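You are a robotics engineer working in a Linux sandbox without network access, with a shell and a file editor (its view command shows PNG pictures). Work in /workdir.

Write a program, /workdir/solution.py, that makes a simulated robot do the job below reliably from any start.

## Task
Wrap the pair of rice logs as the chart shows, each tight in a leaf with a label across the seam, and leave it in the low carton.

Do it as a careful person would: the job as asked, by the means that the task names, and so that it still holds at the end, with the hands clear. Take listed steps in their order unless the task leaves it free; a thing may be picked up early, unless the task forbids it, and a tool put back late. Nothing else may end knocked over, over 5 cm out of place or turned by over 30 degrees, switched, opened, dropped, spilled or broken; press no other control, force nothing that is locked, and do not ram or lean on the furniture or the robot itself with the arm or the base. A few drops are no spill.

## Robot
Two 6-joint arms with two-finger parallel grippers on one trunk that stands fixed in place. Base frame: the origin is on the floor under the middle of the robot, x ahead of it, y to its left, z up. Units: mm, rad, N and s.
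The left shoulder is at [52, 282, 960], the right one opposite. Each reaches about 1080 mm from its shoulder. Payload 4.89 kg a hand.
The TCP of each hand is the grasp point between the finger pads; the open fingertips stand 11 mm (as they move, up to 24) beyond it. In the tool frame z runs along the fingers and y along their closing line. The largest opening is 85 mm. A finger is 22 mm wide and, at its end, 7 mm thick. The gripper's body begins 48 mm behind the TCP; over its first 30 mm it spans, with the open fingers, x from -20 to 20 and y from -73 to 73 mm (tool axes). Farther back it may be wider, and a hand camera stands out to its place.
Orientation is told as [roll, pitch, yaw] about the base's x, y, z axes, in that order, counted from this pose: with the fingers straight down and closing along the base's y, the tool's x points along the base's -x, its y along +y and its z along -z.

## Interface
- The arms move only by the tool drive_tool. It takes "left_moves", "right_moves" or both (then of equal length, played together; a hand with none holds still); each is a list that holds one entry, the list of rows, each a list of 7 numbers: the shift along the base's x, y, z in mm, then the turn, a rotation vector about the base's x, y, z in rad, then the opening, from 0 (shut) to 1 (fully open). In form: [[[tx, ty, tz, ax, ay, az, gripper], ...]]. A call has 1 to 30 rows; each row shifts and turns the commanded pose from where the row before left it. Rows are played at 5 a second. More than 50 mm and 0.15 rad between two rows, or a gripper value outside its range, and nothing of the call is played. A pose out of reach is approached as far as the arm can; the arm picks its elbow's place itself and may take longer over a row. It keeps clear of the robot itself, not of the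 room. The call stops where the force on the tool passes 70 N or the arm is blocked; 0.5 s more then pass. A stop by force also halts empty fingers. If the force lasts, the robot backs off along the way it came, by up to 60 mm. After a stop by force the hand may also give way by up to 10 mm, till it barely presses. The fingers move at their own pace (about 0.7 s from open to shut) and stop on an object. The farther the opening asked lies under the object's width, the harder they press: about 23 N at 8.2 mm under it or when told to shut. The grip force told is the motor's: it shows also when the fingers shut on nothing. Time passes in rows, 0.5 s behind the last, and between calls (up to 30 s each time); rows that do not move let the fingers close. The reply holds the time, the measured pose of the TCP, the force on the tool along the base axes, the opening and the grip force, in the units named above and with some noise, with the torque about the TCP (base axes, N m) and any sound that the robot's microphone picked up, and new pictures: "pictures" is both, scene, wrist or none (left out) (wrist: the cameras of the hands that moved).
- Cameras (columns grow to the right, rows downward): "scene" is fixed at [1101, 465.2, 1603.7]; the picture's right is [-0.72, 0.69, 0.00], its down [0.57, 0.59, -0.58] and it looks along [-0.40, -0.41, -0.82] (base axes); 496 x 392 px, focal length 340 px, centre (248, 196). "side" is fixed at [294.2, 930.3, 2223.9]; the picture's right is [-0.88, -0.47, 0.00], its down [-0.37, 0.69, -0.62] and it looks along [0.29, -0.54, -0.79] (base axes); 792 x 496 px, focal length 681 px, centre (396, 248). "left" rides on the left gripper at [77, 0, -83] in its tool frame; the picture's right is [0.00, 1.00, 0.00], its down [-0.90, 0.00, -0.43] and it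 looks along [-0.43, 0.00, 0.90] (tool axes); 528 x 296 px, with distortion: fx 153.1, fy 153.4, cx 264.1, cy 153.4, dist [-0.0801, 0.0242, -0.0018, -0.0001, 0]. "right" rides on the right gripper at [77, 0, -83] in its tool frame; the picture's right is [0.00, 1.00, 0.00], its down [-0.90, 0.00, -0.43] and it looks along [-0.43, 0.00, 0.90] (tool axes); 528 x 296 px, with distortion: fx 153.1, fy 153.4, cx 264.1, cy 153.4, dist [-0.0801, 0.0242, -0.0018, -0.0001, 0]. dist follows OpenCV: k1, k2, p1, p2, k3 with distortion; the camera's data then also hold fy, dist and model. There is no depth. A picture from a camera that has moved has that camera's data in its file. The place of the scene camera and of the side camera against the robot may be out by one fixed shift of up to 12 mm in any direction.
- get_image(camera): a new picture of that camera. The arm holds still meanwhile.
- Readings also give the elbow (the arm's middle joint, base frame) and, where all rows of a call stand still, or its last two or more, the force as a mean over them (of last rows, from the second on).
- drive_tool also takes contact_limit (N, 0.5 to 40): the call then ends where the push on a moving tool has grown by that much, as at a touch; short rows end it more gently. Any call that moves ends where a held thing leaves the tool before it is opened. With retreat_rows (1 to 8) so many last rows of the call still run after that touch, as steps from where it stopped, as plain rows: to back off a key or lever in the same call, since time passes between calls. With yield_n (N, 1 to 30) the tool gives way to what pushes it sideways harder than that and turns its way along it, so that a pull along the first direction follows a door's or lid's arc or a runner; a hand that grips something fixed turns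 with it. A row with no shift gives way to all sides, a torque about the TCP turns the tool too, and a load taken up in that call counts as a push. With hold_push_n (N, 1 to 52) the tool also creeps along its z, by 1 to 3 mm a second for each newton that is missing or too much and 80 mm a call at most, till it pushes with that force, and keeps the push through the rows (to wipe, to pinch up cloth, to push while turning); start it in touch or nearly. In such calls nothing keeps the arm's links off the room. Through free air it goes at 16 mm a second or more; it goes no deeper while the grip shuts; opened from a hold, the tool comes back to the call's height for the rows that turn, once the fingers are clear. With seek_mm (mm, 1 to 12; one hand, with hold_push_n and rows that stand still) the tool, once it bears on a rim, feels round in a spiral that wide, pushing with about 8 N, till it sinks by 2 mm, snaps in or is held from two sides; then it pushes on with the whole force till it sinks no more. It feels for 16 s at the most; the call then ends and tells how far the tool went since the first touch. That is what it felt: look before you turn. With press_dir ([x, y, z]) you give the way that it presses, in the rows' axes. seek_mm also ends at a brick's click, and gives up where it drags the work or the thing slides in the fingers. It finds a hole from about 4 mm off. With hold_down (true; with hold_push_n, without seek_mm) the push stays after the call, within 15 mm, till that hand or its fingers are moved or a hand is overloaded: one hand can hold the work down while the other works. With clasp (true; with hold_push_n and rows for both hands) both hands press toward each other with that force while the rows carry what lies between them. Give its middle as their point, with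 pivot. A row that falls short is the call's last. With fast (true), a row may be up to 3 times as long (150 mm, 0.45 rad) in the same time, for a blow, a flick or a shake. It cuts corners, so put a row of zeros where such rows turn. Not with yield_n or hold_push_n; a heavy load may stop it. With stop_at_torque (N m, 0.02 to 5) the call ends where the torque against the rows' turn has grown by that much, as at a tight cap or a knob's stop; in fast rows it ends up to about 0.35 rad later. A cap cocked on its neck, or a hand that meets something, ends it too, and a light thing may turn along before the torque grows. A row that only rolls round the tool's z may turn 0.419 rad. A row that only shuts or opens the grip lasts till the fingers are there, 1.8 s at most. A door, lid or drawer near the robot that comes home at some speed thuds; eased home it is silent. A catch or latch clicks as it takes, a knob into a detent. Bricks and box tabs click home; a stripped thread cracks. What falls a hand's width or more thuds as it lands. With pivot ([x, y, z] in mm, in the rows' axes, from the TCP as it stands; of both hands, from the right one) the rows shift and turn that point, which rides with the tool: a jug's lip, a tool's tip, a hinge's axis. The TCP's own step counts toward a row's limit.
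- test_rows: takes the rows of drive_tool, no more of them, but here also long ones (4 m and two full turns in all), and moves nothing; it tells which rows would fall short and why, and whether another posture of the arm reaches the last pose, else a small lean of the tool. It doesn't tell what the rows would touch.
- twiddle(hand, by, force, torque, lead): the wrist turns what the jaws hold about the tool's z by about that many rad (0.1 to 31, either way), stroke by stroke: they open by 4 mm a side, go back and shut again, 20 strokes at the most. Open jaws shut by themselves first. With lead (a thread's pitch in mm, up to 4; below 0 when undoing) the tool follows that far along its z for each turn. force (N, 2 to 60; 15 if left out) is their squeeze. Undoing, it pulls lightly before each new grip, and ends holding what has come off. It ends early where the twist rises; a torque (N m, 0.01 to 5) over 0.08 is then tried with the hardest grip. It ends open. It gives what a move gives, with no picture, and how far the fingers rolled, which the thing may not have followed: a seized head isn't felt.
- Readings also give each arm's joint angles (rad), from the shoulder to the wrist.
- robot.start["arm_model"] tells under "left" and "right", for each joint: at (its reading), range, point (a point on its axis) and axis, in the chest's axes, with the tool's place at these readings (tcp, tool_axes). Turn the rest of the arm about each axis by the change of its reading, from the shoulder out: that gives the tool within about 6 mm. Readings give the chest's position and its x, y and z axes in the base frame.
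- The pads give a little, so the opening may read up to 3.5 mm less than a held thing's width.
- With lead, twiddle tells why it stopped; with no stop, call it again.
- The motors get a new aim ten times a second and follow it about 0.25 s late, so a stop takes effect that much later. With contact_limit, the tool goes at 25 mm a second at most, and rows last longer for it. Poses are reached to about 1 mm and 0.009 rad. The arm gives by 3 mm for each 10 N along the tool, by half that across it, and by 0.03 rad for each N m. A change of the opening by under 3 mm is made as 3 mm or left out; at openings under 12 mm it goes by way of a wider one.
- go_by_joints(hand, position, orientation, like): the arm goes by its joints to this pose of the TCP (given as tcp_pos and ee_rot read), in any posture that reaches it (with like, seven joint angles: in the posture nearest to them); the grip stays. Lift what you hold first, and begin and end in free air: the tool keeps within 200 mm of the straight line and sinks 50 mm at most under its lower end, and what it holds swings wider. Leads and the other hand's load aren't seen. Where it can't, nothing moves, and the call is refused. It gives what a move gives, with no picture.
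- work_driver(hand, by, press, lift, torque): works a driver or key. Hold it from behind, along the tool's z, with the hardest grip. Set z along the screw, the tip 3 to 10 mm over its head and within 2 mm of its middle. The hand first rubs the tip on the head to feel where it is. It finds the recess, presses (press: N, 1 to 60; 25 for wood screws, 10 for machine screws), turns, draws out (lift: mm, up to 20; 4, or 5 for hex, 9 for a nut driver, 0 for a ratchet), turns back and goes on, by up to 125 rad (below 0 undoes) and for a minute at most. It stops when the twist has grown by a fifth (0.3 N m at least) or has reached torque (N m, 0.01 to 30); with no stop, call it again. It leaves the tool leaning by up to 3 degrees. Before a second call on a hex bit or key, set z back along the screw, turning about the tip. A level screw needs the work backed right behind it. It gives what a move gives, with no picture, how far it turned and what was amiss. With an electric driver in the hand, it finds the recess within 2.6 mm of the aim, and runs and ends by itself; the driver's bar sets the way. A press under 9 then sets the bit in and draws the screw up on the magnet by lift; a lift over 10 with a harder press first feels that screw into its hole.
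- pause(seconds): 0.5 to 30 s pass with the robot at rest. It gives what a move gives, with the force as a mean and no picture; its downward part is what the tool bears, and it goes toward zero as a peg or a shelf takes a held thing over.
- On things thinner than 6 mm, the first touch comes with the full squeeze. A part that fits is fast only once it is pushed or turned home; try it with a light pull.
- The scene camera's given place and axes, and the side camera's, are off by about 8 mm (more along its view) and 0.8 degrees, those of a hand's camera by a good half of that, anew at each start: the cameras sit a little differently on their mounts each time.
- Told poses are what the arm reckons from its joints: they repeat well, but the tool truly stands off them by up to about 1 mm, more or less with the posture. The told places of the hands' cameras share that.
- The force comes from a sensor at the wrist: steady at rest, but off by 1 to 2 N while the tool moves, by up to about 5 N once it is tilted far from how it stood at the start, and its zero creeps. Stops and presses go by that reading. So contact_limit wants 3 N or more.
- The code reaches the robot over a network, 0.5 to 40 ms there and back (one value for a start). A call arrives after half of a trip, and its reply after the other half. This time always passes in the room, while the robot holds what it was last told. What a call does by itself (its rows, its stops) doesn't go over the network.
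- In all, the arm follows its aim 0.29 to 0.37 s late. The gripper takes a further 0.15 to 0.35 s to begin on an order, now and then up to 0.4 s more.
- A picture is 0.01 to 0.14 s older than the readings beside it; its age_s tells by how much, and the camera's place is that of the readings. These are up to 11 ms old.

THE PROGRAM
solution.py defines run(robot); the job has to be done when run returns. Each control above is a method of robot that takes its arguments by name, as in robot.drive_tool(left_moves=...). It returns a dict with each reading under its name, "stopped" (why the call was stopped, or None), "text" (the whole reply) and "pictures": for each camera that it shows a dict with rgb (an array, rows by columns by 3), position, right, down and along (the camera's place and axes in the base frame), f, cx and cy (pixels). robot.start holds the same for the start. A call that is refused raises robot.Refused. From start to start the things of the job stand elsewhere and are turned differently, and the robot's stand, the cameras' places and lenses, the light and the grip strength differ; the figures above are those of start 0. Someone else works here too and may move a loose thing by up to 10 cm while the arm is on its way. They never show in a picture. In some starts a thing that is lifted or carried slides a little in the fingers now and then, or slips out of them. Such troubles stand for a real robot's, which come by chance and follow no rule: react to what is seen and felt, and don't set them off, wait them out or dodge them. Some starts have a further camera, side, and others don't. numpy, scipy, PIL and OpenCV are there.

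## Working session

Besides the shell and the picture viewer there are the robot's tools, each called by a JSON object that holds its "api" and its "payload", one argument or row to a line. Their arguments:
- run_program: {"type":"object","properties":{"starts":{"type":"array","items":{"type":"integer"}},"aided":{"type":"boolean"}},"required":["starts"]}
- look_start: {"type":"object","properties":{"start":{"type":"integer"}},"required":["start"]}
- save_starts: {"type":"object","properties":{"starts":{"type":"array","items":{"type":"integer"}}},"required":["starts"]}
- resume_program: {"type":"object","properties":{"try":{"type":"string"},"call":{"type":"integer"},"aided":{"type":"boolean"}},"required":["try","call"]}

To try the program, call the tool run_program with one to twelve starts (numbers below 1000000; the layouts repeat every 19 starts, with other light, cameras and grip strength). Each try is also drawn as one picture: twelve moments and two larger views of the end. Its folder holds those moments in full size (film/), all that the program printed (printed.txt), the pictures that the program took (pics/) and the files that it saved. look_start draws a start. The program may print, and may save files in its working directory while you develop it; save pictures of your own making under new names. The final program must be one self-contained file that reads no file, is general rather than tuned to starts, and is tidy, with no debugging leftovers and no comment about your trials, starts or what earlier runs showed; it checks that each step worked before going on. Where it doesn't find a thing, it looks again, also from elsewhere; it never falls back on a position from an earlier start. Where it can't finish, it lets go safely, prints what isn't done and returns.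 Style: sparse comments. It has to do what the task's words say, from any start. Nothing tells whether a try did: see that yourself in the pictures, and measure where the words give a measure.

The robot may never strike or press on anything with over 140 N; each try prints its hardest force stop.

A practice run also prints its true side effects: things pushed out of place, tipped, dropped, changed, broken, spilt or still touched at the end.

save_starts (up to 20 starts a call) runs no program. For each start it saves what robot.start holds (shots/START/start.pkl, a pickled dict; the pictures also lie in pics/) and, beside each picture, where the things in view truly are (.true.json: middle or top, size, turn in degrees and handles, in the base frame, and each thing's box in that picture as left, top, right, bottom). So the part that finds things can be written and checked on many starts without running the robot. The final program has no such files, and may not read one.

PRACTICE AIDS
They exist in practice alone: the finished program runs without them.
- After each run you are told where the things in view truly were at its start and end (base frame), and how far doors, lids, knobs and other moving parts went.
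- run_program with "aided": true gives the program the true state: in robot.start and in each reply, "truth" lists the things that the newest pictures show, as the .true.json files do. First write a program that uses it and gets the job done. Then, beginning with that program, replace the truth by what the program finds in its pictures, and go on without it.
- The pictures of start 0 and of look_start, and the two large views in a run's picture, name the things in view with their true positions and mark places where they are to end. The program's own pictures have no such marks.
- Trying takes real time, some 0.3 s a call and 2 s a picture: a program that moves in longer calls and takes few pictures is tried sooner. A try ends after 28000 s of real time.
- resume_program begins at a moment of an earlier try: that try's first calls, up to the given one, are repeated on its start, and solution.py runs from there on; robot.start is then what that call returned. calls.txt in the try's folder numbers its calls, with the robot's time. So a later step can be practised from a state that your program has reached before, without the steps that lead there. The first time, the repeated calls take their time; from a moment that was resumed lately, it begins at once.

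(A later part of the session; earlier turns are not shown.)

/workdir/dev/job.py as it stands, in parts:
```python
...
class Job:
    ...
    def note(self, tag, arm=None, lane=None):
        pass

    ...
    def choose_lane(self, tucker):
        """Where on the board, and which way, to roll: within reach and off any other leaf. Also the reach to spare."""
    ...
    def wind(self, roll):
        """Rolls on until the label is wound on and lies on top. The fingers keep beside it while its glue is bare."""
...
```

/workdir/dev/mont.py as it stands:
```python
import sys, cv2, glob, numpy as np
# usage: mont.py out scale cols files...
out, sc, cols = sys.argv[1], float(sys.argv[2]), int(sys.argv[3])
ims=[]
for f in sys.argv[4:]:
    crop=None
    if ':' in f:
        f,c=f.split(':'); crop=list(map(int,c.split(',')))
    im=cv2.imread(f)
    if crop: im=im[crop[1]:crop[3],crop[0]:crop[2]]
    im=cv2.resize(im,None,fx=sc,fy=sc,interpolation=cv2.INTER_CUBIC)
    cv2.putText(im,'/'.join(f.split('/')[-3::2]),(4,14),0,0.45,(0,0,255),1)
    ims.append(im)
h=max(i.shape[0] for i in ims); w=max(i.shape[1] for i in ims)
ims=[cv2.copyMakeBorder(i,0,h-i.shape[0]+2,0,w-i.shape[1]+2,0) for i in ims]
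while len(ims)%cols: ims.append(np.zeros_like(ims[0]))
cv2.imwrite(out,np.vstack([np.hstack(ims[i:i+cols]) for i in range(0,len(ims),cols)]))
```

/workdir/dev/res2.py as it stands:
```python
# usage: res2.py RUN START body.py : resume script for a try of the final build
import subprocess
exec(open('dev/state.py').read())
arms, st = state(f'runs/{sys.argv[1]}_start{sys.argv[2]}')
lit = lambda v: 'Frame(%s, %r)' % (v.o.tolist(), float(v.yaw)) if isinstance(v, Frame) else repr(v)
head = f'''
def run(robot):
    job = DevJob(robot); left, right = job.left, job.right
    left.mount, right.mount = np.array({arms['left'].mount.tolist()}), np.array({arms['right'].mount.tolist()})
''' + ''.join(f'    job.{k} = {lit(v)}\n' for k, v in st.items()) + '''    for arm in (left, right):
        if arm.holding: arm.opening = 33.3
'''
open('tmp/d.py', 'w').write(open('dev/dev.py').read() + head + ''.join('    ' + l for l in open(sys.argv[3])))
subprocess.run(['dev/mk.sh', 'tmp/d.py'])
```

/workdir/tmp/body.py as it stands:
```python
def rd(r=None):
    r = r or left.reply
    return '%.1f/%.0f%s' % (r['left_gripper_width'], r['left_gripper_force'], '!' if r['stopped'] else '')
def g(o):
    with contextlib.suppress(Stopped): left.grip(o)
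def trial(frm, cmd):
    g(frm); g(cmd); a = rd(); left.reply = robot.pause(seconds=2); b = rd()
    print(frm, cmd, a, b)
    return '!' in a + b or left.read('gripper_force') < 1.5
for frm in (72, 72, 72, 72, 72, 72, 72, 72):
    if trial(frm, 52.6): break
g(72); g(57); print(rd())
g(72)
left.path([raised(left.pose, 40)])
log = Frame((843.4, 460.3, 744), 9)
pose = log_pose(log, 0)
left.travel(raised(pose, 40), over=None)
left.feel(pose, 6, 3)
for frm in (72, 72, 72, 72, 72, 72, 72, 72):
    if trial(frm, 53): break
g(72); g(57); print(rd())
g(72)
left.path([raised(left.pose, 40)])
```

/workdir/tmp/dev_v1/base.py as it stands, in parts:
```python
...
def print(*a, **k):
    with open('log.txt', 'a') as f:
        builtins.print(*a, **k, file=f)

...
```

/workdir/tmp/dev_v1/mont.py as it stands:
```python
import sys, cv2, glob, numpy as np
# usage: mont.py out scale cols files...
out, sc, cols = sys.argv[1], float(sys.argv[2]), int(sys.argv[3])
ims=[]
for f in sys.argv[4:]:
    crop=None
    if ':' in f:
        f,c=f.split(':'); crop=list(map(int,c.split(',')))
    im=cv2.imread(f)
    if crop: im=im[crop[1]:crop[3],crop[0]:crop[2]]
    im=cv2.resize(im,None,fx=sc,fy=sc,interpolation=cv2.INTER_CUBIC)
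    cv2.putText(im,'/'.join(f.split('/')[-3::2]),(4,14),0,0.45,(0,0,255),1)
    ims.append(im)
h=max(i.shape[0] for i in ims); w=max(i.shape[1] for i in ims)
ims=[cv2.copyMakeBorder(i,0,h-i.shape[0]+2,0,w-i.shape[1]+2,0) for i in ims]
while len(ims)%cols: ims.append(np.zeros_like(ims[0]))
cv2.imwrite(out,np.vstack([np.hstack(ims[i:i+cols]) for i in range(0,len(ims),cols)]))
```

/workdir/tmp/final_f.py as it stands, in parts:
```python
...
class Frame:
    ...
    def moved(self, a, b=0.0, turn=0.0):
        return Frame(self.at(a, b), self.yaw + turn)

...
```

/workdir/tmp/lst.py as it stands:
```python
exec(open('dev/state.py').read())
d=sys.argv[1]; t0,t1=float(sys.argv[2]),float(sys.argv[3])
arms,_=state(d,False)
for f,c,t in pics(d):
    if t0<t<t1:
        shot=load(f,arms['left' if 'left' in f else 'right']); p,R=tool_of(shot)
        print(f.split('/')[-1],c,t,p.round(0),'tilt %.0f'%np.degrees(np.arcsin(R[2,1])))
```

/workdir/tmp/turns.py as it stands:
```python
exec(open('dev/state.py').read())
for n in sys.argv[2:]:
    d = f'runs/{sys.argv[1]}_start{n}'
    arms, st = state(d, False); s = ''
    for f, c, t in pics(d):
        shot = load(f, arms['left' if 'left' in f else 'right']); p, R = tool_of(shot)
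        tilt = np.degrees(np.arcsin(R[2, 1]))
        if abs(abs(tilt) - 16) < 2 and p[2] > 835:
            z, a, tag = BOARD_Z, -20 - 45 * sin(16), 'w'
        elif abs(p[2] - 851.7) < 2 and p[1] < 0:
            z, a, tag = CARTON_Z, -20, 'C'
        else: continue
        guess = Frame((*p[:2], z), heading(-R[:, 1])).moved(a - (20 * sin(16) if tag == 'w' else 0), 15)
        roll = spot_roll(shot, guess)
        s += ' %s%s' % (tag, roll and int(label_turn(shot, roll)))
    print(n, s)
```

{"api": "run_program", "payload": {
  "starts": [420,421,422,424,425,426,429,431,433,435,438,442]
}}

```text
start 420: the program ran to its end; ended at 550 s after 319 calls; force stops 0; side effects: none; picture: runs/089_start420/film.png
truly, at the start (base frame, mm): low carton top [735.0, -309.0, 744.0], turned -106.0 degrees; long banana leaf middle [815.0, 48.0, 765.0], its own corners [[898.0, 83.0, 765.0], [733.0, 82.0, 765.0], [733.0, 13.0, 765.0], [898.0, 13.0, 765.0]], 100% lying open; long banana leaf middle [816.0, -72.0, 765.0], its own corners [[898.0, -37.0, 765.0], [733.0, -37.0, 765.0], [733.0, -107.0, 765.0], [898.0, -107.0, 765.0]], 100% lying open; sticky rice log middle [812.0, 266.0, 760.0], turned -18.0 degrees; sticky rice log middle [878.0, 244.0, 760.0], turned -18.0 degrees; sticky label middle [990.0, -290.0, 834.0], its own corners [[974.0, -307.0, 858.0], [1002.0, -309.0, 858.0], [1005.0, -272.0, 809.0], [977.0, -270.0, 809.0]], 71% lying open; sticky label middle [1044.0, -293.0, 834.0], its own corners [[1028.0, -311.0, 858.0], [1056.0, -313.0, 858.0], [1059.0, -276.0, 809.0], [1031.0, -274.0, 809.0]], 71% lying open; low carton middle [735.0, -309.0, 760.0], turned -106.0 degrees; small blue tray middle [845.0, 255.0, 745.0], turned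 -108.0 degrees; wrapping board middle [843.0, -12.0, 752.0], turned -90.0 degrees
truly, at the end (base frame, mm): low carton top [737.0, -305.0, 744.0], turned -106.0 degrees; long banana leaf middle [727.0, -337.0, 762.0], its own corners [[763.0, -359.0, 780.0], [754.0, -347.0, 745.0], [685.0, -334.0, 746.0], [697.0, -334.0, 783.0]], 29% lying open; long banana leaf middle [742.0, -282.0, 760.0], its own corners [[775.0, -304.0, 775.0], [775.0, -286.0, 745.0], [707.0, -267.0, 744.0], [708.0, -283.0, 776.0]], 26% lying open; sticky rice log middle [724.0, -331.0, 761.0], turned -105.0 degrees; sticky rice log middle [743.0, -278.0, 761.0], turned -107.0 degrees; sticky label middle [728.0, -333.0, 773.0], its own corners [[749.0, -317.0, 763.0], [722.0, -310.0, 761.0], [707.0, -347.0, 763.0], [734.0, -355.0, 762.0]], 76% lying open; sticky label middle [741.0, -281.0, 772.0], its own corners [[761.0, -265.0, 767.0], [734.0, -257.0, 767.0], [724.0, -291.0, 754.0], [751.0, -299.0, 754.0]], 68% lying open; low carton middle [737.0, -305.0, 760.0], turned -106.0 degrees; small blue tray middle [845.0, 255.0, 745.0], turned -108.0 degrees
Both rolls are wrapped, labelled and in the carton.

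start 421: the program ran to its end; ended at 625 s after 349 calls; force stops 0; side effects: none; picture: runs/089_start421/film.png
truly, at the start (base frame, mm): low carton top [723.0, -159.0, 744.0], turned -96.0 degrees; long banana leaf middle [810.0, 235.0, 765.0], its own corners [[897.0, 252.0, 765.0], [736.0, 286.0, 765.0], [722.0, 218.0, 765.0], [883.0, 184.0, 765.0]], 100% lying open; long banana leaf middle [785.0, 118.0, 765.0], its own corners [[873.0, 135.0, 765.0], [711.0, 169.0, 765.0], [697.0, 100.0, 765.0], [858.0, 66.0, 765.0]], 100% lying open; sticky rice log middle [831.0, 481.0, 760.0], turned -24.0 degrees; sticky rice log middle [895.0, 453.0, 760.0], turned -24.0 degrees; sticky label middle [938.0, -150.0, 834.0], its own corners [[922.0, -167.0, 858.0], [950.0, -170.0, 858.0], [954.0, -133.0, 809.0], [926.0, -130.0, 809.0]], 69% lying open; sticky label middle [992.0, -156.0, 834.0], its own corners [[976.0, -173.0, 858.0], [1003.0, -176.0, 858.0], [1008.0, -139.0, 809.0], [980.0, -136.0, 809.0]], 69% lying open; low carton middle [723.0, -159.0, 760.0], turned -96.0 degrees; small blue tray middle [863.0, 467.0, 745.0], turned -114.0 degrees; wrapping board middle [824.0, 171.0, 752.0], turned -102.0 degrees
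truly, at the end (base frame, mm): low carton top [723.0, -159.0, 744.0], turned -96.0 degrees; long banana leaf middle [720.0, -189.0, 762.0], its own corners [[755.0, -196.0, 783.0], [750.0, -196.0, 745.0], [680.0, -193.0, 746.0], [685.0, -188.0, 780.0]], 26% lying open; long banana leaf middle [726.0, -135.0, 763.0], its own corners [[763.0, -133.0, 781.0], [757.0, -147.0, 746.0], [688.0, -140.0, 748.0], [694.0, -124.0, 780.0]], 26% lying open; sticky rice log middle [722.0, -185.0, 761.0], turned 85.0 degrees; sticky rice log middle [726.0, -131.0, 761.0], turned -96.0 degrees; sticky label middle [719.0, -184.0, 773.0], its own corners [[735.0, -168.0, 760.0], [708.0, -165.0, 760.0], [703.0, -203.0, 762.0], [731.0, -206.0, 763.0]], 72% lying open; sticky label middle [725.0, -129.0, 771.0], its own corners [[740.0, -115.0, 755.0], [712.0, -112.0, 756.0], [709.0, -149.0, 764.0], [737.0, -151.0, 764.0]], 68% lying open; small blue tray middle [863.0, 467.0, 745.0], turned -114.0 degrees; low carton middle [723.0, -159.0, 760.0], turned -96.0 degrees; wrapping board middle [824.0, 171.0, 752.0], turned -102.0 degrees
Trying again: stopped in row 6 (left hand): the held thing left the tool; the commanded pose is now the measured one
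Trying again: the fold is slack, or the log has turned in it
Both rolls are wrapped, labelled and in the carton.

start 422: the program ran to its end; ended at 554 s after 312 calls; force stops 0; side effects: none; picture: runs/089_start422/film.png
truly, at the start (base frame, mm): low carton top [740.0, -290.0, 744.0], turned -78.0 degrees; long banana leaf middle [806.0, 42.0, 765.0], its own corners [[893.0, 63.0, 765.0], [731.0, 91.0, 765.0], [719.0, 22.0, 765.0], [882.0, -6.0, 765.0]], 100% lying open; long banana leaf middle [786.0, -76.0, 765.0], its own corners [[873.0, -55.0, 765.0], [711.0, -28.0, 765.0], [699.0, -97.0, 765.0], [862.0, -124.0, 765.0]], 100% lying open; sticky rice log middle [825.0, 235.0, 760.0], turned 5.0 degrees; sticky rice log middle [895.0, 241.0, 760.0], turned 5.0 degrees; sticky label middle [939.0, -348.0, 834.0], its own corners [[924.0, -366.0, 858.0], [952.0, -367.0, 858.0], [955.0, -330.0, 809.0], [927.0, -328.0, 809.0]], 70% lying open; sticky label middle [993.0, -351.0, 834.0], its own corners [[978.0, -369.0, 858.0], [1006.0, -371.0, 858.0], [1008.0, -334.0, 809.0], [980.0, -332.0, 809.0]], 70% lying open; low carton middle [740.0, -290.0, 760.0], turned -78.0 degrees; label holder middle [971.0, -281.0, 791.0], turned -4.0 degrees
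truly, at the end (base frame, mm): low carton top [740.0, -290.0, 744.0], turned -78.0 degrees; long banana leaf middle [747.0, -320.0, 762.0], its own corners [[785.0, -315.0, 782.0], [779.0, -318.0, 746.0], [711.0, -336.0, 744.0], [716.0, -330.0, 781.0]], 28% lying open; long banana leaf middle [730.0, -254.0, 766.0], its own corners [[764.0, -234.0, 784.0], [766.0, -262.0, 757.0], [698.0, -278.0, 757.0], [695.0, -249.0, 781.0]], 27% lying open; sticky rice log middle [742.0, -317.0, 761.0], turned -78.0 degrees; sticky rice log middle [732.0, -251.0, 762.0], turned -76.0 degrees; sticky label middle [744.0, -317.0, 772.0], its own corners [[753.0, -295.0, 762.0], [726.0, -302.0, 761.0], [734.0, -339.0, 760.0], [761.0, -333.0, 760.0]], 70% lying open; sticky label middle [727.0, -244.0, 771.0], its own corners [[741.0, -235.0, 750.0], [714.0, -242.0, 749.0], [718.0, -269.0, 775.0], [745.0, -262.0, 775.0]], 63% lying open; low carton middle [740.0, -290.0, 760.0], turned -78.0 degrees; small blue tray middle [860.0, 238.0, 745.0], turned -85.0 degrees
Both rolls are wrapped, labelled and in the carton.

start 424: the program ran to its end; ended at 566 s after 306 calls; force stops 0; side effects: none; picture: runs/089_start424/film.png
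truly, at the start (base frame, mm): low carton top [799.0, -318.0, 744.0], turned -72.0 degrees; long banana leaf middle [813.0, 70.0, 765.0], its own corners [[899.0, 96.0, 765.0], [735.0, 114.0, 765.0], [727.0, 44.0, 765.0], [891.0, 26.0, 765.0]], 100% lying open; long banana leaf middle [800.0, -49.0, 765.0], its own corners [[886.0, -24.0, 765.0], [722.0, -5.0, 765.0], [714.0, -75.0, 765.0], [878.0, -93.0, 765.0]], 100% lying open; sticky rice log middle [736.0, 302.0, 760.0], turned 10.0 degrees; sticky rice log middle [805.0, 315.0, 760.0], turned 10.0 degrees; sticky label middle [1008.0, -241.0, 834.0], its own corners [[987.0, -252.0, 858.0], [1012.0, -264.0, 858.0], [1029.0, -230.0, 809.0], [1003.0, -218.0, 809.0]], 72% lying open; sticky label middle [1057.0, -264.0, 834.0], its own corners [[1036.0, -275.0, 858.0], [1061.0, -288.0, 858.0], [1077.0, -254.0, 809.0], [1052.0, -242.0, 809.0]], 71% lying open; small blue tray middle [770.0, 308.0, 745.0], turned -80.0 degrees; low carton middle [799.0, -318.0, 760.0], turned -72.0 degrees
truly, at the end (base frame, mm): low carton top [799.0, -318.0, 744.0], turned -72.0 degrees; long banana leaf middle [808.0, -347.0, 762.0], its own corners [[845.0, -338.0, 781.0], [838.0, -338.0, 745.0], [773.0, -365.0, 745.0], [779.0, -359.0, 782.0]], 27% lying open; long banana leaf middle [790.0, -296.0, 762.0], its own corners [[824.0, -283.0, 784.0], [822.0, -290.0, 745.0], [757.0, -316.0, 746.0], [759.0, -308.0, 781.0]], 27% lying open; sticky rice log middle [807.0, -343.0, 762.0], turned -72.0 degrees; sticky rice log middle [789.0, -292.0, 761.0], turned -71.0 degrees; sticky label middle [805.0, -344.0, 772.0], its own corners [[813.0, -321.0, 762.0], [787.0, -331.0, 760.0], [798.0, -367.0, 760.0], [824.0, -357.0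, 760.0]], 71% lying open; sticky label middle [786.0, -292.0, 772.0], its own corners [[792.0, -270.0, 758.0], [766.0, -280.0, 758.0], [781.0, -315.0, 763.0], [807.0, -305.0, 763.0]], 72% lying open; small blue tray middle [770.0, 308.0, 745.0], turned -80.0 degrees; low carton middle [799.0, -318.0, 760.0], turned -72.0 degrees
Trying again: the fold is slack, or the log has turned in it
Both rolls are wrapped, labelled and in the carton.

start 425: the program ran to its end; ended at 1078 s after 657 calls; force stops 0; side effects: none; picture: runs/089_start425/film.png
truly, at the start (base frame, mm): low carton top [764.0, -217.0, 744.0], turned -103.0 degrees; long banana leaf middle [805.0, 191.0, 765.0], its own corners [[892.0, 215.0, 765.0], [728.0, 237.0, 765.0], [719.0, 167.0, 765.0], [883.0, 146.0, 765.0]], 100% lying open; long banana leaf middle [790.0, 72.0, 765.0], its own corners [[876.0, 96.0, 765.0], [713.0, 118.0, 765.0], [703.0, 48.0, 765.0], [867.0, 27.0, 765.0]], 100% lying open; sticky rice log middle [735.0, 380.0, 760.0], turned 18.0 degrees; sticky rice log middle [802.0, 402.0, 760.0], turned 18.0 degrees; sticky label middle [891.0, -197.0, 834.0], its own corners [[868.0, -202.0, 858.0], [888.0, -221.0, 858.0], [913.0, -193.0, 809.0], [893.0, -174.0, 809.0]], 71% lying open; sticky label middle [931.0, -234.0, 834.0], its own corners [[908.0, -238.0, 858.0], [928.0, -257.0, 858.0], [953.0, -229.0, 809.0], [933.0, -211.0, 809.0]], 73% lying open; low carton middle [764.0, -217.0, 760.0], turned -103.0 degrees; label holder middle [957.0, -165.0, 791.0], turned -42.0 degrees; small blue tray middle [769.0, 391.0, 745.0], turned -72.0 degrees
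truly, at the end (base frame, mm): low carton top [764.0, -217.0, 744.0], turned -103.0 degrees; long banana leaf middle [756.0, -245.0, 762.0], its own corners [[792.0, -257.0, 782.0], [787.0, -256.0, 745.0], [719.0, -240.0, 744.0], [725.0, -238.0, 782.0]], 27% lying open; long banana leaf middle [768.0, -194.0, 764.0], its own corners [[804.0, -198.0, 784.0], [796.0, -214.0, 751.0], [732.0, -198.0, 749.0], [737.0, -180.0, 781.0]], 25% lying open; sticky rice log middle [754.0, -240.0, 761.0], turned -103.0 degrees; sticky rice log middle [773.0, -191.0, 761.0], turned 73.0 degrees; sticky label middle [757.0, -241.0, 772.0], its own corners [[776.0, -226.0, 760.0], [749.0, -220.0, 759.0], [738.0, -256.0, 761.0], [765.0, -263.0, 760.0]], 73% lying open; sticky label middle [769.0, -187.0, 772.0], its own corners [[786.0, -177.0, 755.0], [759.0, -170.0, 754.0], [750.0, -203.0, 768.0], [777.0, -210.0, 769.0]], 66% lying open; small blue tray middle [769.0, 391.0, 745.0], turned -72.0 degrees; low carton middle [764.0, -217.0, 760.0], turned -103.0 degrees; wrapping board middle [825.0, 128.0, 752.0], turned -97.0 degrees
Trying again: the label does not come up
Trying again: the label does not come up
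Trying again: the label does not come up
A stroke failed: a finger stands on the roll
Both rolls are wrapped, labelled and in the carton.

start 426: the program ran to its end; ended at 513 s after 284 calls; force stops 0; side effects: none; picture: runs/089_start426/film.png
truly, at the start (base frame, mm): low carton top [773.0, -292.0, 744.0], turned -54.0 degrees; long banana leaf middle [814.0, 79.0, 765.0], its own corners [[902.0, 97.0, 765.0], [740.0, 129.0, 765.0], [727.0, 60.0, 765.0], [889.0, 29.0, 765.0]], 100% lying open; long banana leaf middle [792.0, -39.0, 765.0], its own corners [[879.0, -20.0, 765.0], [717.0, 11.0, 765.0], [704.0, -58.0, 765.0], [866.0, -89.0, 765.0]], 100% lying open; sticky rice log middle [793.0, 325.0, 760.0], turned -21.0 degrees; sticky rice log middle [858.0, 301.0, 760.0], turned -21.0 degrees; sticky label middle [1023.0, -250.0, 834.0], its own corners [[1001.0, -260.0, 858.0], [1026.0, -273.0, 858.0], [1044.0, -240.0, 809.0], [1019.0, -227.0, 809.0]], 71% lying open; sticky label middle [1070.0, -275.0, 834.0], its own corners [[1049.0, -285.0, 858.0], [1074.0, -298.0, 858.0], [1091.0, -265.0, 809.0], [1067.0, -252.0, 809.0]], 74% lying open; small blue tray middle [825.0, 313.0, 745.0], turned -111.0 degrees; low carton middle [773.0, -292.0, 760.0], turned -54.0 degrees; wrapping board middle [830.0, 15.0, 752.0], turned -101.0 degrees
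truly, at the end (base frame, mm): low carton top [773.0, -292.0, 744.0], turned -54.0 degrees; long banana leaf middle [792.0, -318.0, 762.0], its own corners [[823.0, -296.0, 783.0], [823.0, -305.0, 748.0], [769.0, -349.0, 746.0], [767.0, -337.0, 780.0]], 29% lying open; long banana leaf middle [759.0, -273.0, 763.0], its own corners [[787.0, -248.0, 783.0], [791.0, -260.0, 747.0], [737.0, -305.0, 748.0], [731.0, -290.0, 784.0]], 27% lying open; sticky rice log middle [788.0, -315.0, 761.0], turned -53.0 degrees; sticky rice log middle [755.0, -271.0, 761.0], turned -53.0 degrees; sticky label middle [789.0, -314.0, 773.0], its own corners [[790.0, -290.0, 759.0], [768.0, -308.0, 758.0], [790.0, -338.0, 763.0], [813.0, -322.0, 764.0]], 73% lying open; sticky label middle [756.0, -270.0, 772.0], its own corners [[756.0, -246.0, 760.0], [734.0, -264.0, 759.0], [757.0, -295.0, 762.0], [779.0, -278.0, 762.0]], 74% lying open; low carton middle [773.0, -292.0, 760.0], turned -54.0 degrees; small blue tray middle [826.0, 313.0, 745.0], turned -111.0 degrees
Both rolls are wrapped, labelled and in the carton.

start 429: the program ran to its end; ended at 536 s after 308 calls; force stops 0; side effects: none; picture: runs/089_start429/film.png
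truly, at the start (base frame, mm): low carton top [787.0, -223.0, 744.0], turned -104.0 degrees; long banana leaf middle [810.0, 190.0, 765.0], its own corners [[899.0, 205.0, 765.0], [738.0, 242.0, 765.0], [722.0, 174.0, 765.0], [883.0, 137.0, 765.0]], 100% lying open; long banana leaf middle [784.0, 73.0, 765.0], its own corners [[872.0, 88.0, 765.0], [711.0, 125.0, 765.0], [696.0, 57.0, 765.0], [856.0, 20.0, 765.0]], 100% lying open; sticky rice log middle [747.0, 406.0, 760.0], turned -12.0 degrees; sticky rice log middle [816.0, 392.0, 760.0], turned -12.0 degrees; sticky label middle [962.0, -196.0, 834.0], its own corners [[942.0, -208.0, 858.0], [968.0, -219.0, 858.0], [982.0, -184.0, 809.0], [956.0, -174.0, 809.0]], 71% lying open; sticky label middle [1012.0, -217.0, 834.0], its own corners [[992.0, -229.0, 858.0], [1018.0, -240.0, 858.0], [1032.0, -205.0, 809.0], [1006.0, -195.0, 809.0]], 71% lying open; small blue tray middle [782.0, 399.0, 745.0], turned -102.0 degrees; low carton middle [787.0, -223.0, 760.0], turned -104.0 degrees; wrapping board middle [824.0, 125.0, 752.0], turned -103.0 degrees
truly, at the end (base frame, mm): low carton top [787.0, -223.0, 744.0], turned -104.0 degrees; long banana leaf middle [779.0, -252.0, 762.0], its own corners [[816.0, -263.0, 783.0], [808.0, -263.0, 745.0], [740.0, -249.0, 745.0], [749.0, -243.0, 782.0]], 26% lying open; long banana leaf middle [794.0, -192.0, 764.0], its own corners [[832.0, -193.0, 784.0], [823.0, -212.0, 750.0], [755.0, -196.0, 751.0], [765.0, -174.0, 782.0]], 26% lying open; sticky rice log middle [780.0, -248.0, 761.0], turned -105.0 degrees; sticky rice log middle [792.0, -188.0, 761.0], turned 42.0 degrees; sticky label middle [778.0, -247.0, 772.0], its own corners [[797.0, -235.0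, 757.0], [770.0, -228.0, 756.0], [759.0, -262.0, 763.0], [786.0, -269.0, 763.0]], 69% lying open; sticky label middle [794.0, -183.0, 771.0], its own corners [[810.0, -178.0, 750.0], [783.0, -172.0, 750.0], [774.0, -200.0, 773.0], [801.0, -207.0, 772.0]], 64% lying open; small blue tray middle [782.0, 399.0, 745.0], turned -102.0 degrees; low carton middle [787.0, -223.0, 760.0], turned -104.0 degrees; wrapping board middle [824.0, 125.0, 752.0], turned -103.0 degrees
Both rolls are wrapped, labelled and in the carton.

start 431: the program ran to its end; ended at 548 s after 310 calls; force stops 0; side effects: none; picture: runs/089_start431/film.png
truly, at the start (base frame, mm): low carton top [808.0, -331.0, 744.0], turned -81.0 degrees; long banana leaf middle [781.0, 51.0, 765.0], its own corners [[861.0, 92.0, 765.0], [696.0, 80.0, 765.0], [701.0, 11.0, 765.0], [866.0, 22.0, 765.0]], 100% lying open; long banana leaf middle [790.0, -68.0, 765.0], its own corners [[869.0, -27.0, 765.0], [705.0, -39.0, 765.0], [710.0, -109.0, 765.0], [874.0, -97.0, 765.0]], 100% lying open; sticky rice log middle [735.0, 311.0, 760.0], turned -20.0 degrees; sticky rice log middle [801.0, 287.0, 760.0], turned -20.0 degrees; sticky label middle [1013.0, -251.0, 834.0], its own corners [[992.0, -261.0, 858.0], [1017.0, -275.0, 858.0], [1034.0, -242.0, 809.0], [1010.0, -229.0, 809.0]], 70% lying open; sticky label middle [1061.0, -277.0, 834.0], its own corners [[1039.0, -287.0, 858.0], [1064.0, -301.0, 858.0], [1082.0, -268.0, 809.0], [1057.0, -255.0, 809.0]], 70% lying open; small blue tray middle [768.0, 299.0, 745.0], turned -110.0 degrees; wrapping board middle [813.0, -6.0, 752.0], turned -86.0 degrees
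truly, at the end (base frame, mm): low carton top [808.0, -331.0, 744.0], turned -81.0 degrees; long banana leaf middle [810.0, -363.0, 762.0], its own corners [[849.0, -364.0, 782.0], [841.0, -360.0, 745.0], [773.0, -377.0, 745.0], [780.0, -376.0, 781.0]], 28% lying open; long banana leaf middle [804.0, -308.0, 761.0], its own corners [[839.0, -307.0, 782.0], [837.0, -305.0, 745.0], [768.0, -318.0, 744.0], [771.0, -319.0, 781.0]], 26% lying open; sticky rice log middle [802.0, -359.0, 761.0], turned -82.0 degrees; sticky rice log middle [801.0, -304.0, 761.0], turned -81.0 degrees; sticky label middle [807.0, -359.0, 774.0], its own corners [[818.0, -338.0, 762.0], [790.0, -342.0, 762.0], [797.0, -380.0, 762.0], [825.0, -375.0, 762.0]], 71% lying open; sticky label middle [802.0, -306.0, 772.0], its own corners [[812.0, -284.0, 762.0], [785.0, -288.0, 764.0], [792.0, -325.0, 758.0], [820.0, -320.0, 759.0]], 70% lying open; small blue tray middle [769.0, 299.0, 745.0], turned -110.0 degrees; low carton middle [808.0, -331.0, 760.0], turned -81.0 degrees
Trying again: the left hand missed its grip
Both rolls are wrapped, labelled and in the carton.

start 433: the program ran to its end; ended at 511 s after 283 calls; force stops 0; side effects: none; picture: runs/089_start433/film.png
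truly, at the start (base frame, mm): low carton top [761.0, -61.0, 744.0], turned -87.0 degrees; long banana leaf middle [809.0, 287.0, 765.0], its own corners [[889.0, 327.0, 765.0], [724.0, 318.0, 765.0], [728.0, 248.0, 765.0], [893.0, 257.0, 765.0]], 100% lying open; long banana leaf middle [815.0, 167.0, 765.0], its own corners [[895.0, 207.0, 765.0], [731.0, 198.0, 765.0], [734.0, 128.0, 765.0], [899.0, 137.0, 765.0]], 100% lying open; sticky rice log middle [750.0, 493.0, 760.0], turned 2.0 degrees; sticky rice log middle [820.0, 495.0, 760.0], turned 2.0 degrees; sticky label middle [886.0, -100.0, 834.0], its own corners [[863.0, -108.0, 858.0], [886.0, -124.0, 858.0], [908.0, -93.0, 809.0], [885.0, -77.0, 809.0]], 73% lying open; sticky label middle [930.0, -131.0, 834.0], its own corners [[908.0, -138.0, 858.0], [931.0, -154.0, 858.0], [952.0, -124.0, 809.0], [929.0, -108.0, 809.0]], 73% lying open; small blue tray middle [785.0, 494.0, 745.0], turned -88.0 degrees; low carton middle [761.0, -61.0, 760.0], turned -87.0 degrees; wrapping board middle [839.0, 229.0, 752.0], turned -87.0 degrees
truly, at the end (base frame, mm): low carton top [761.0, -61.0, 744.0], turned -87.0 degrees; long banana leaf middle [761.0, -94.0, 764.0], its own corners [[800.0, -91.0, 785.0], [794.0, -102.0, 747.0], [724.0, -107.0, 749.0], [730.0, -89.0, 783.0]], 26% lying open; long banana leaf middle [757.0, -40.0, 764.0], its own corners [[795.0, -43.0, 784.0], [791.0, -48.0, 747.0], [721.0, -50.0, 746.0], [725.0, -43.0, 784.0]], 25% lying open; sticky rice log middle [760.0, -89.0, 762.0], turned -87.0 degrees; sticky rice log middle [755.0, -36.0, 761.0], turned -89.0 degrees; sticky label middle [760.0, -90.0, 773.0], its own corners [[776.0, -71.0, 762.0], [748.0, -72.0, 760.0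], [745.0, -109.0, 763.0], [773.0, -108.0, 762.0]], 71% lying open; sticky label middle [756.0, -34.0, 774.0], its own corners [[771.0, -18.0, 759.0], [743.0, -19.0, 758.0], [742.0, -54.0, 767.0], [770.0, -54.0, 767.0]], 71% lying open; small blue tray middle [785.0, 494.0, 745.0], turned -88.0 degrees; wrapping board middle [839.0, 229.0, 752.0], turned -87.0 degrees
Both rolls are wrapped, labelled and in the carton.

start 435: the program ran to its end; ended at 537 s after 307 calls; force stops 0; side effects: none; picture: runs/089_start435/film.png
truly, at the start (base frame, mm): low carton top [806.0, -210.0, 744.0], turned -85.0 degrees; long banana leaf middle [795.0, 139.0, 765.0], its own corners [[877.0, 176.0, 765.0], [712.0, 173.0, 765.0], [713.0, 103.0, 765.0], [878.0, 106.0, 765.0]], 100% lying open; long banana leaf middle [797.0, 20.0, 765.0], its own corners [[879.0, 56.0, 765.0], [714.0, 53.0, 765.0], [716.0, -17.0, 765.0], [881.0, -14.0, 765.0]], 100% lying open; sticky rice log middle [850.0, 381.0, 760.0], turned -2.0 degrees; sticky rice log middle [920.0, 379.0, 760.0], turned -2.0 degrees; sticky label middle [994.0, -167.0, 834.0], its own corners [[972.0, -174.0, 858.0], [994.0, -191.0, 858.0], [1016.0, -161.0, 809.0], [994.0, -144.0, 809.0]], 72% lying open; sticky label middle [1037.0, -199.0, 834.0], its own corners [[1015.0, -206.0, 858.0], [1037.0, -223.0, 858.0], [1060.0, -193.0, 809.0], [1037.0, -176.0, 809.0]], 72% lying open; small blue tray middle [885.0, 380.0, 745.0], turned -92.0 degrees; wrapping board middle [824.0, 80.0, 752.0], turned -89.0 degrees; low carton middle [806.0, -210.0, 760.0], turned -85.0 degrees
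truly, at the end (base frame, mm): low carton top [806.0, -210.0, 744.0], turned -85.0 degrees; long banana leaf middle [809.0, -240.0, 764.0], its own corners [[849.0, -241.0, 784.0], [842.0, -248.0, 746.0], [772.0, -253.0, 748.0], [780.0, -242.0, 785.0]], 27% lying open; long banana leaf middle [802.0, -186.0, 763.0], its own corners [[843.0, -185.0, 782.0], [834.0, -197.0, 747.0], [765.0, -200.0, 749.0], [773.0, -184.0, 783.0]], 27% lying open; sticky rice log middle [804.0, -237.0, 761.0], turned -85.0 degrees; sticky rice log middle [801.0, -182.0, 761.0], turned -86.0 degrees; sticky label middle [808.0, -236.0, 775.0], its own corners [[822.0, -217.0, 763.0], [794.0, -220.0, 761.0], [794.0, -256.0, 764.0], [822.0, -254.0, 763.0]], 69% lying open; sticky label middle [801.0, -180.0, 773.0], its own corners [[816.0, -163.0, 758.0], [788.0, -166.0, 756.0], [787.0, -202.0, 766.0], [815.0, -200.0, 765.0]], 70% lying open; small blue tray middle [886.0, 380.0, 745.0], turned -92.0 degrees; low carton middle [806.0, -210.0, 760.0], turned -85.0 degrees
Trying again: the fold is slack, or the log has turned in it
Both rolls are wrapped, labelled and in the carton.

start 438: the program ran to its end; ended at 619 s after 345 calls; force stops 0; side effects: none; picture: runs/089_start438/film.png
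truly, at the start (base frame, mm): low carton top [727.0, -326.0, 744.0], turned -90.0 degrees; long banana leaf middle [846.0, -6.0, 765.0], its own corners [[932.0, 20.0, 765.0], [768.0, 38.0, 765.0], [760.0, -32.0, 765.0], [924.0, -50.0, 765.0]], 100% lying open; long banana leaf middle [833.0, -125.0, 765.0], its own corners [[919.0, -100.0, 765.0], [755.0, -82.0, 765.0], [747.0, -151.0, 765.0], [911.0, -169.0, 765.0]], 100% lying open; sticky rice log middle [768.0, 198.0, 760.0], turned -8.0 degrees; sticky rice log middle [837.0, 188.0, 760.0], turned -8.0 degrees; sticky label middle [908.0, -401.0, 834.0], its own corners [[887.0, -412.0, 858.0], [913.0, -424.0, 858.0], [928.0, -390.0, 809.0], [903.0, -378.0, 809.0]], 70% lying open; sticky label middle [957.0, -423.0, 834.0], its own corners [[936.0, -435.0, 858.0], [961.0, -447.0, 858.0], [977.0, -413.0, 809.0], [952.0, -401.0, 809.0]], 69% lying open; low carton middle [727.0, -326.0, 760.0], turned -90.0 degrees
truly, at the end (base frame, mm): low carton top [727.0, -326.0, 744.0], turned -90.0 degrees; long banana leaf middle [725.0, -358.0, 764.0], its own corners [[764.0, -361.0, 785.0], [756.0, -365.0, 747.0], [686.0, -370.0, 748.0], [694.0, -361.0, 785.0]], 26% lying open; long banana leaf middle [727.0, -303.0, 762.0], its own corners [[765.0, -306.0, 783.0], [759.0, -304.0, 745.0], [689.0, -307.0, 745.0], [696.0, -303.0, 781.0]], 27% lying open; sticky rice log middle [723.0, -353.0, 761.0], turned -91.0 degrees; sticky rice log middle [726.0, -298.0, 761.0], turned -91.0 degrees; sticky label middle [724.0, -351.0, 773.0], its own corners [[738.0, -336.0, 757.0], [710.0, -335.0, 756.0], [709.0, -371.0, 768.0], [737.0, -371.0, 768.0]], 65% lying open; sticky label middle [724.0, -298.0, 772.0],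 its own corners [[739.0, -279.0, 761.0], [712.0, -280.0, 759.0], [710.0, -318.0, 760.0], [738.0, -317.0, 760.0]], 68% lying open; low carton middle [727.0, -326.0, 760.0], turned -90.0 degrees; small blue tray middle [803.0, 193.0, 745.0], turned -98.0 degrees; label holder middle [961.0, -350.0, 791.0], turned -25.0 degrees
Trying again: the fold is slack, or the log has turned in it
Trying again: the fold is slack, or the log has turned in it
Both rolls are wrapped, labelled and in the carton.

start 442: the program ran to its end; ended at 526 s after 289 calls; force stops 0; side effects: none; picture: runs/089_start442/film.png
truly, at the start (base frame, mm): low carton top [745.0, -313.0, 744.0], turned -70.0 degrees; long banana leaf middle [829.0, 77.0, 765.0], its own corners [[914.0, 106.0, 765.0], [750.0, 118.0, 765.0], [745.0, 48.0, 765.0], [909.0, 36.0, 765.0]], 100% lying open; long banana leaf middle [821.0, -43.0, 765.0], its own corners [[906.0, -14.0, 765.0], [741.0, -2.0, 765.0], [736.0, -72.0, 765.0], [901.0, -83.0, 765.0]], 100% lying open; sticky rice log middle [801.0, 337.0, 760.0], turned -34.0 degrees; sticky rice log middle [859.0, 298.0, 760.0], turned -34.0 degrees; sticky label middle [889.0, -353.0, 834.0], its own corners [[870.0, -366.0, 858.0], [896.0, -375.0, 858.0], [908.0, -340.0, 809.0], [882.0, -331.0, 809.0]], 71% lying open; sticky label middle [940.0, -370.0, 834.0], its own corners [[921.0, -384.0, 858.0], [948.0, -392.0, 858.0], [959.0, -357.0, 809.0], [933.0, -348.0, 809.0]], 71% lying open; low carton middle [745.0, -313.0, 760.0], turned -70.0 degrees; wrapping board middle [853.0, 15.0, 752.0], turned -94.0 degrees; small blue tray middle [830.0, 318.0, 745.0], turned -124.0 degrees
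truly, at the end (base frame, mm): low carton top [745.0, -313.0, 744.0], turned -70.0 degrees; long banana leaf middle [753.0, -344.0, 763.0], its own corners [[791.0, -335.0, 784.0], [783.0, -338.0, 748.0], [719.0, -366.0, 748.0], [725.0, -359.0, 783.0]], 28% lying open; long banana leaf middle [737.0, -292.0, 763.0], its own corners [[770.0, -281.0, 783.0], [770.0, -286.0, 746.0], [707.0, -315.0, 747.0], [705.0, -308.0, 782.0]], 27% lying open; sticky rice log middle [748.0, -341.0, 761.0], turned -70.0 degrees; sticky rice log middle [733.0, -288.0, 761.0], turned -70.0 degrees; sticky label middle [749.0, -339.0, 774.0], its own corners [[755.0, -317.0, 759.0], [729.0, -327.0, 759.0], [743.0, -363.0, 766.0], [769.0, -353.0, 766.0]], 73% lying open; sticky label middle [735.0, -288.0, 773.0], its own corners [[740.0, -266.0, 760.0], [714.0, -275.0, 761.0], [730.0, -312.0, 763.0], [756.0, -302.0, 764.0]], 76% lying open; low carton middle [745.0, -313.0, 760.0], turned -70.0 degrees; small blue tray middle [830.0, 317.0, 745.0], turned -124.0 degrees; label holder middle [937.0, -297.0, 791.0], turned -19.0 degrees
Both rolls are wrapped, labelled and in the carton.
```

```bash
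cd /workdir && python3 tmp/turns.py 089 425 422 429 420 421 431 && python3 tmp/lst.py runs/089_start425 300 900 | awk '{printf "%s:%s:%s ", $1,$2,$NF}'; ls runs/089_start425/film
```

```text
425  w180 w180 w180 w-102 w-47 w0 C0 w180 w180 w180 w180 w180 w180 w180 w180 w180 w180 w180 w180 w180 w180 w162 w180 w180 w167 w180 w180 w141 w145 w149 w180 w180 w144 w145 w142 w180 w145 w143 w147 w180 w165 w147 w180 w154 w180 w145 w139 w126 w133 w180 w180 w180 w180 w-62 w0 C0 C0
422  w180 w180 w180 w180 w180 w-94 w-46 w0 C0 w180 w180 w180 w180 w180 w-37 w0 C0 C0
429  w180 w180 w180 w-111 w-44 w0 C0 w180 w180 w180 w180 w-86 w-37 w0 C-28 C0
420  w180 w180 w180 w-107 w-63 w-51 w0 C0 w180 w180 w180 w180 w180 w-93 w-20 w0 C0 C0
421  w180 w180 w180 w180 w-48 w0 C0 w180 w180 w180 w-103 w-50 w0 C0 C0
431  w180 w180 w180 w-112 w-56 w0 C0 w180 w180 w180 w180 w-101 w-39 w0 C0 C0
205_left.png:171:0 217_left.png:182:0 226_left.png:190:-0 236_left.png:199:0 246_left.png:208:-0 249_right.png:211:2 260_left.png:221:-0 279_left.png:238:16 287_left.png:246:16 296_left.png:254:16 304_left.png:262:16 313_left.png:270:16 321_left.png:278:16 330_left.png:286:16 338_left.png:294:16 347_left.png:302:16 355_left.png:310:16 363_left.png:318:16 372_left.png:326:16 384_left.png:338:0 386_left.png:340:-0 388_left.png:342:16 397_left.png:350:16 405_left.png:358:16 414_left.png:366:16 422_left.png:374:16 430_left.png:382:16 439_left.png:390:16 447_left.png:398:16 455_left.png:406:16 464_left.png:414:16 472_left.png:422:16 480_left.png:430:16 493_left.png:442:-0 495_left.png:444:0 497_left.png:446:16 505_left.png:454:16 514_left.png:462:16 522_left.png:470:16 530_left.png:478:16 539_left.png:486:16 547_left.png:494:16 555_left.png:502:16 563_left.png:510:16 572_left.png:518:16 580_left.png:526:16 588_left.png:534:16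 00_0s.png
01_41s.png
02_74s.png
03_128s.png
04_187s.png
05_261s.png
06_366s.png
07_507s.png
08_663s.png
09_816s.png
10_956s.png
11_1078s.png
```

View /workdir/runs/089_start425/film.png

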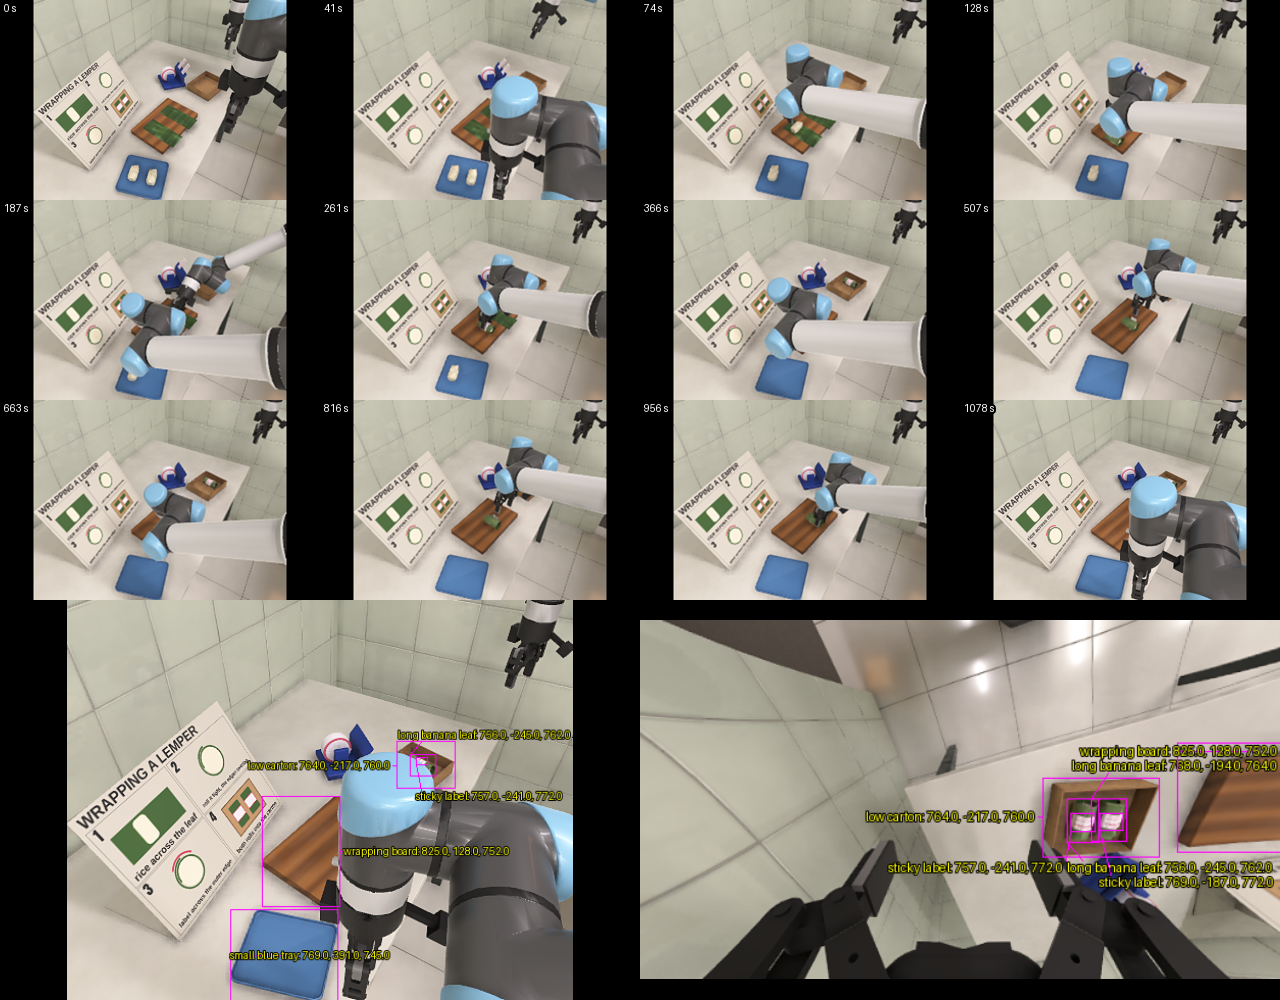

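```bash
cd /workdir && P=runs/089_start425/pics && ls $P | grep left.png | sort -n | tail -18 | tr '\n' ' ' && python3 dev/mont.py tmp/m.png 1.9 4 $(for n in 236 260 279 287 296 304 313 330 372 422 480 547 $(ls $P | grep left.png | sort -n | tail -12 | sed 's/_left.png//' | sed -n '1p;4p;7p;12p'); do echo $P/${n}_left.png:170,90,350,230; done)
```

```text
572_left.png 580_left.png 588_left.png 600_left.png 603_left.png 605_left.png 613_left.png 621_left.png 629_left.png 638_left.png 645_left.png 653_left.png 661_left.png 670_left.png 678_left.png 686_left.png 694_left.png 696_left.png 
```

View /workdir/tmp/m.png

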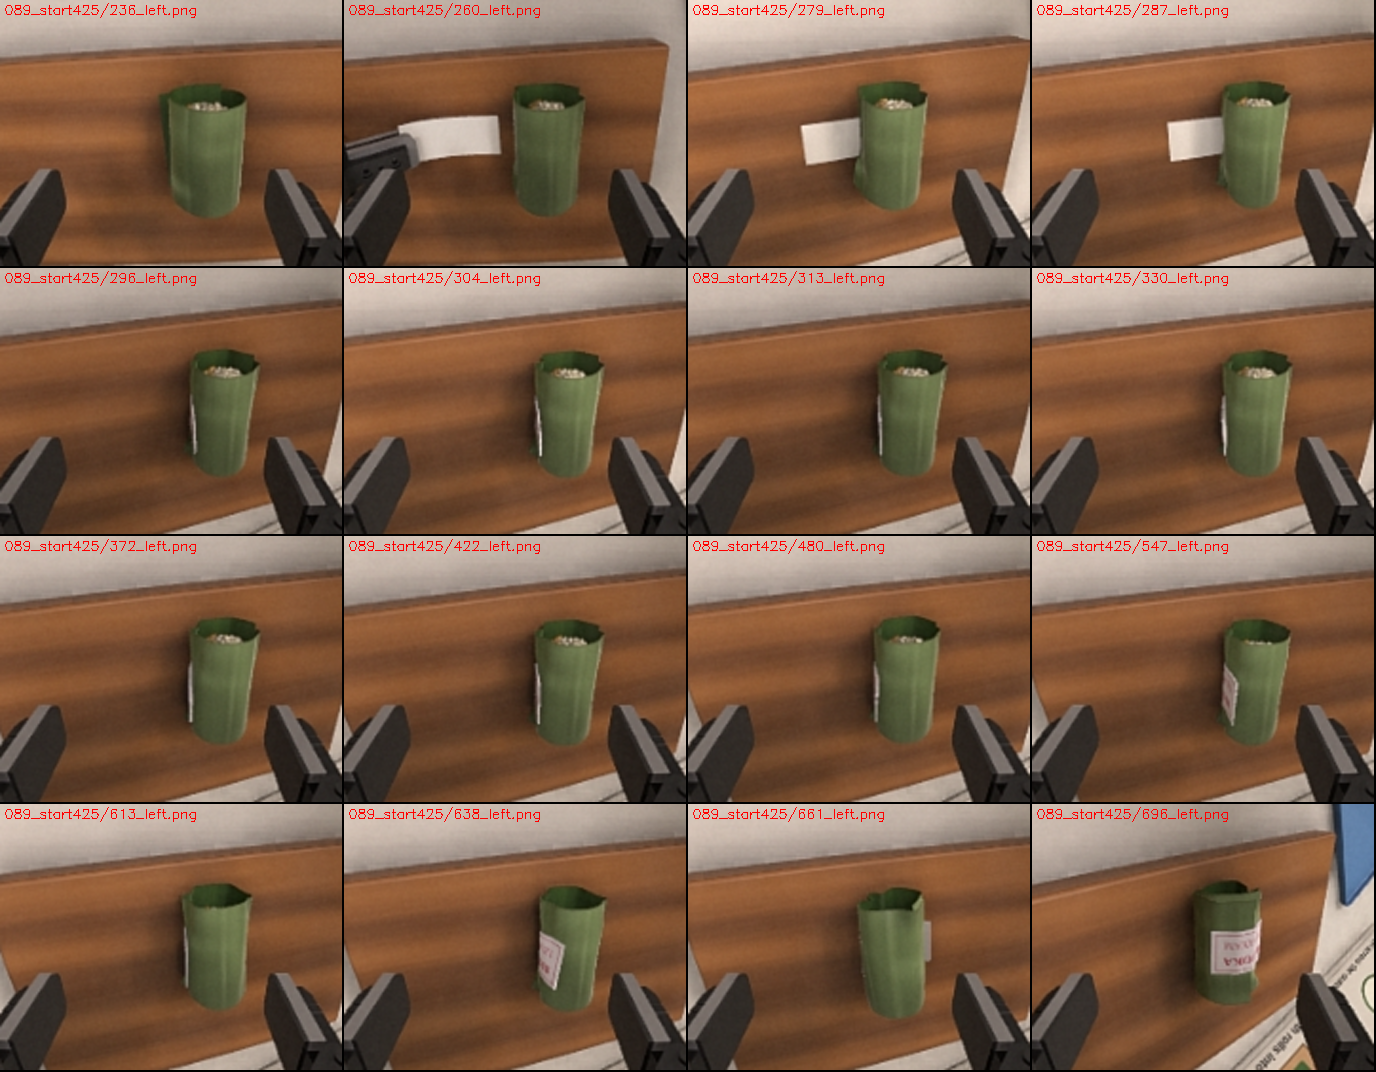

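```bash
cd /workdir && cat > tmp/b.py <<'E'
job.labels = [-27.0]
job.lane = job.choose_lane(left)[0]
print(job.lane.o, job.lane.yaw)
job.labelled = True
turn0 = job.turn
n = [0]
def turn(a, b, t):
    turn0(a, b, t); job.note('hung', left, job.lane)
    n[0] += 1
    if n[0] == 5: raise KeyError
job.turn = turn
try: roll = job.wind(job.lane.moved(-6))
except KeyError: pass
E
python3 dev/res2.py 089 425 tmp/b.py
```

```text
(no output)
```

{"api": "resume_program", "payload": {
  "try": "089_start425",
  "call": 237,
  "aided": true
}}

```text
start 425: the program ran to its end; ended at 494 s after 43 calls; force stops 0; side effects: wr rice is still touched; wr leaf is still touched; picture: runs/090_start425/film.png
truly, at the start (base frame, mm): low carton top [764.0, -217.0, 744.0], turned -103.0 degrees; long banana leaf middle [805.0, 191.0, 765.0], its own corners [[892.0, 215.0, 765.0], [728.0, 237.0, 765.0], [719.0, 167.0, 765.0], [883.0, 146.0, 765.0]], 100% lying open; long banana leaf middle [790.0, 72.0, 765.0], its own corners [[876.0, 96.0, 765.0], [713.0, 118.0, 765.0], [703.0, 48.0, 765.0], [867.0, 27.0, 765.0]], 100% lying open; sticky rice log middle [735.0, 380.0, 760.0], turned 18.0 degrees; sticky rice log middle [802.0, 402.0, 760.0], turned 18.0 degrees; sticky label middle [891.0, -197.0, 834.0], its own corners [[868.0, -202.0, 858.0], [888.0, -221.0, 858.0], [913.0, -193.0, 809.0], [893.0, -174.0, 809.0]], 71% lying open; sticky label middle [931.0, -234.0, 834.0], its own corners [[908.0, -238.0, 858.0], [928.0, -257.0, 858.0], [953.0, -229.0, 809.0], [933.0, -211.0, 809.0]], 73% lying open; low carton middle [764.0, -217.0, 760.0], turned -103.0 degrees; label holder middle [957.0, -165.0, 791.0], turned -42.0 degrees; small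 blue tray middle [769.0, 391.0, 745.0], turned -72.0 degrees
truly, at the end (base frame, mm): low carton top [764.0, -217.0, 744.0], turned -103.0 degrees; long banana leaf middle [756.0, -245.0, 762.0], its own corners [[792.0, -258.0, 782.0], [787.0, -256.0, 745.0], [719.0, -241.0, 744.0], [725.0, -238.0, 782.0]], 27% lying open; long banana leaf middle [791.0, 135.0, 782.0], its own corners [[828.0, 128.0, 766.0], [824.0, 141.0, 798.0], [756.0, 150.0, 794.0], [759.0, 139.0, 765.0]], 26% lying open; sticky rice log middle [754.0, -240.0, 761.0], turned -103.0 degrees; sticky rice log middle [789.0, 132.0, 784.0], turned 75.0 degrees; sticky label middle [757.0, -241.0, 772.0], its own corners [[776.0, -226.0, 760.0], [749.0, -220.0, 759.0], [738.0, -256.0, 761.0], [765.0, -263.0, 760.0]], 73% lying open; sticky label middle [790.0, 129.0, 772.0], its own corners [[798.0, 102.0, 783.0], [771.0, 108.0, 782.0], [780.0, 156.0, 779.0], [807.0, 151.0, 782.0]], 90% lying open; wrapping board middle [825.0, 128.0, 752.0], turned -97.0 degrees; small blue tray middle [769.0, 391.0, 745.0], turned -72.0 degrees; wrapping chart middle [1076.0, 281.0, 873.0], turned -83.0 degrees; low carton middle [764.0, -217.0, 760.0], turned -103.0 degrees; label holder middle [957.0, -165.0, 791.0], turned -42.0 degrees
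```

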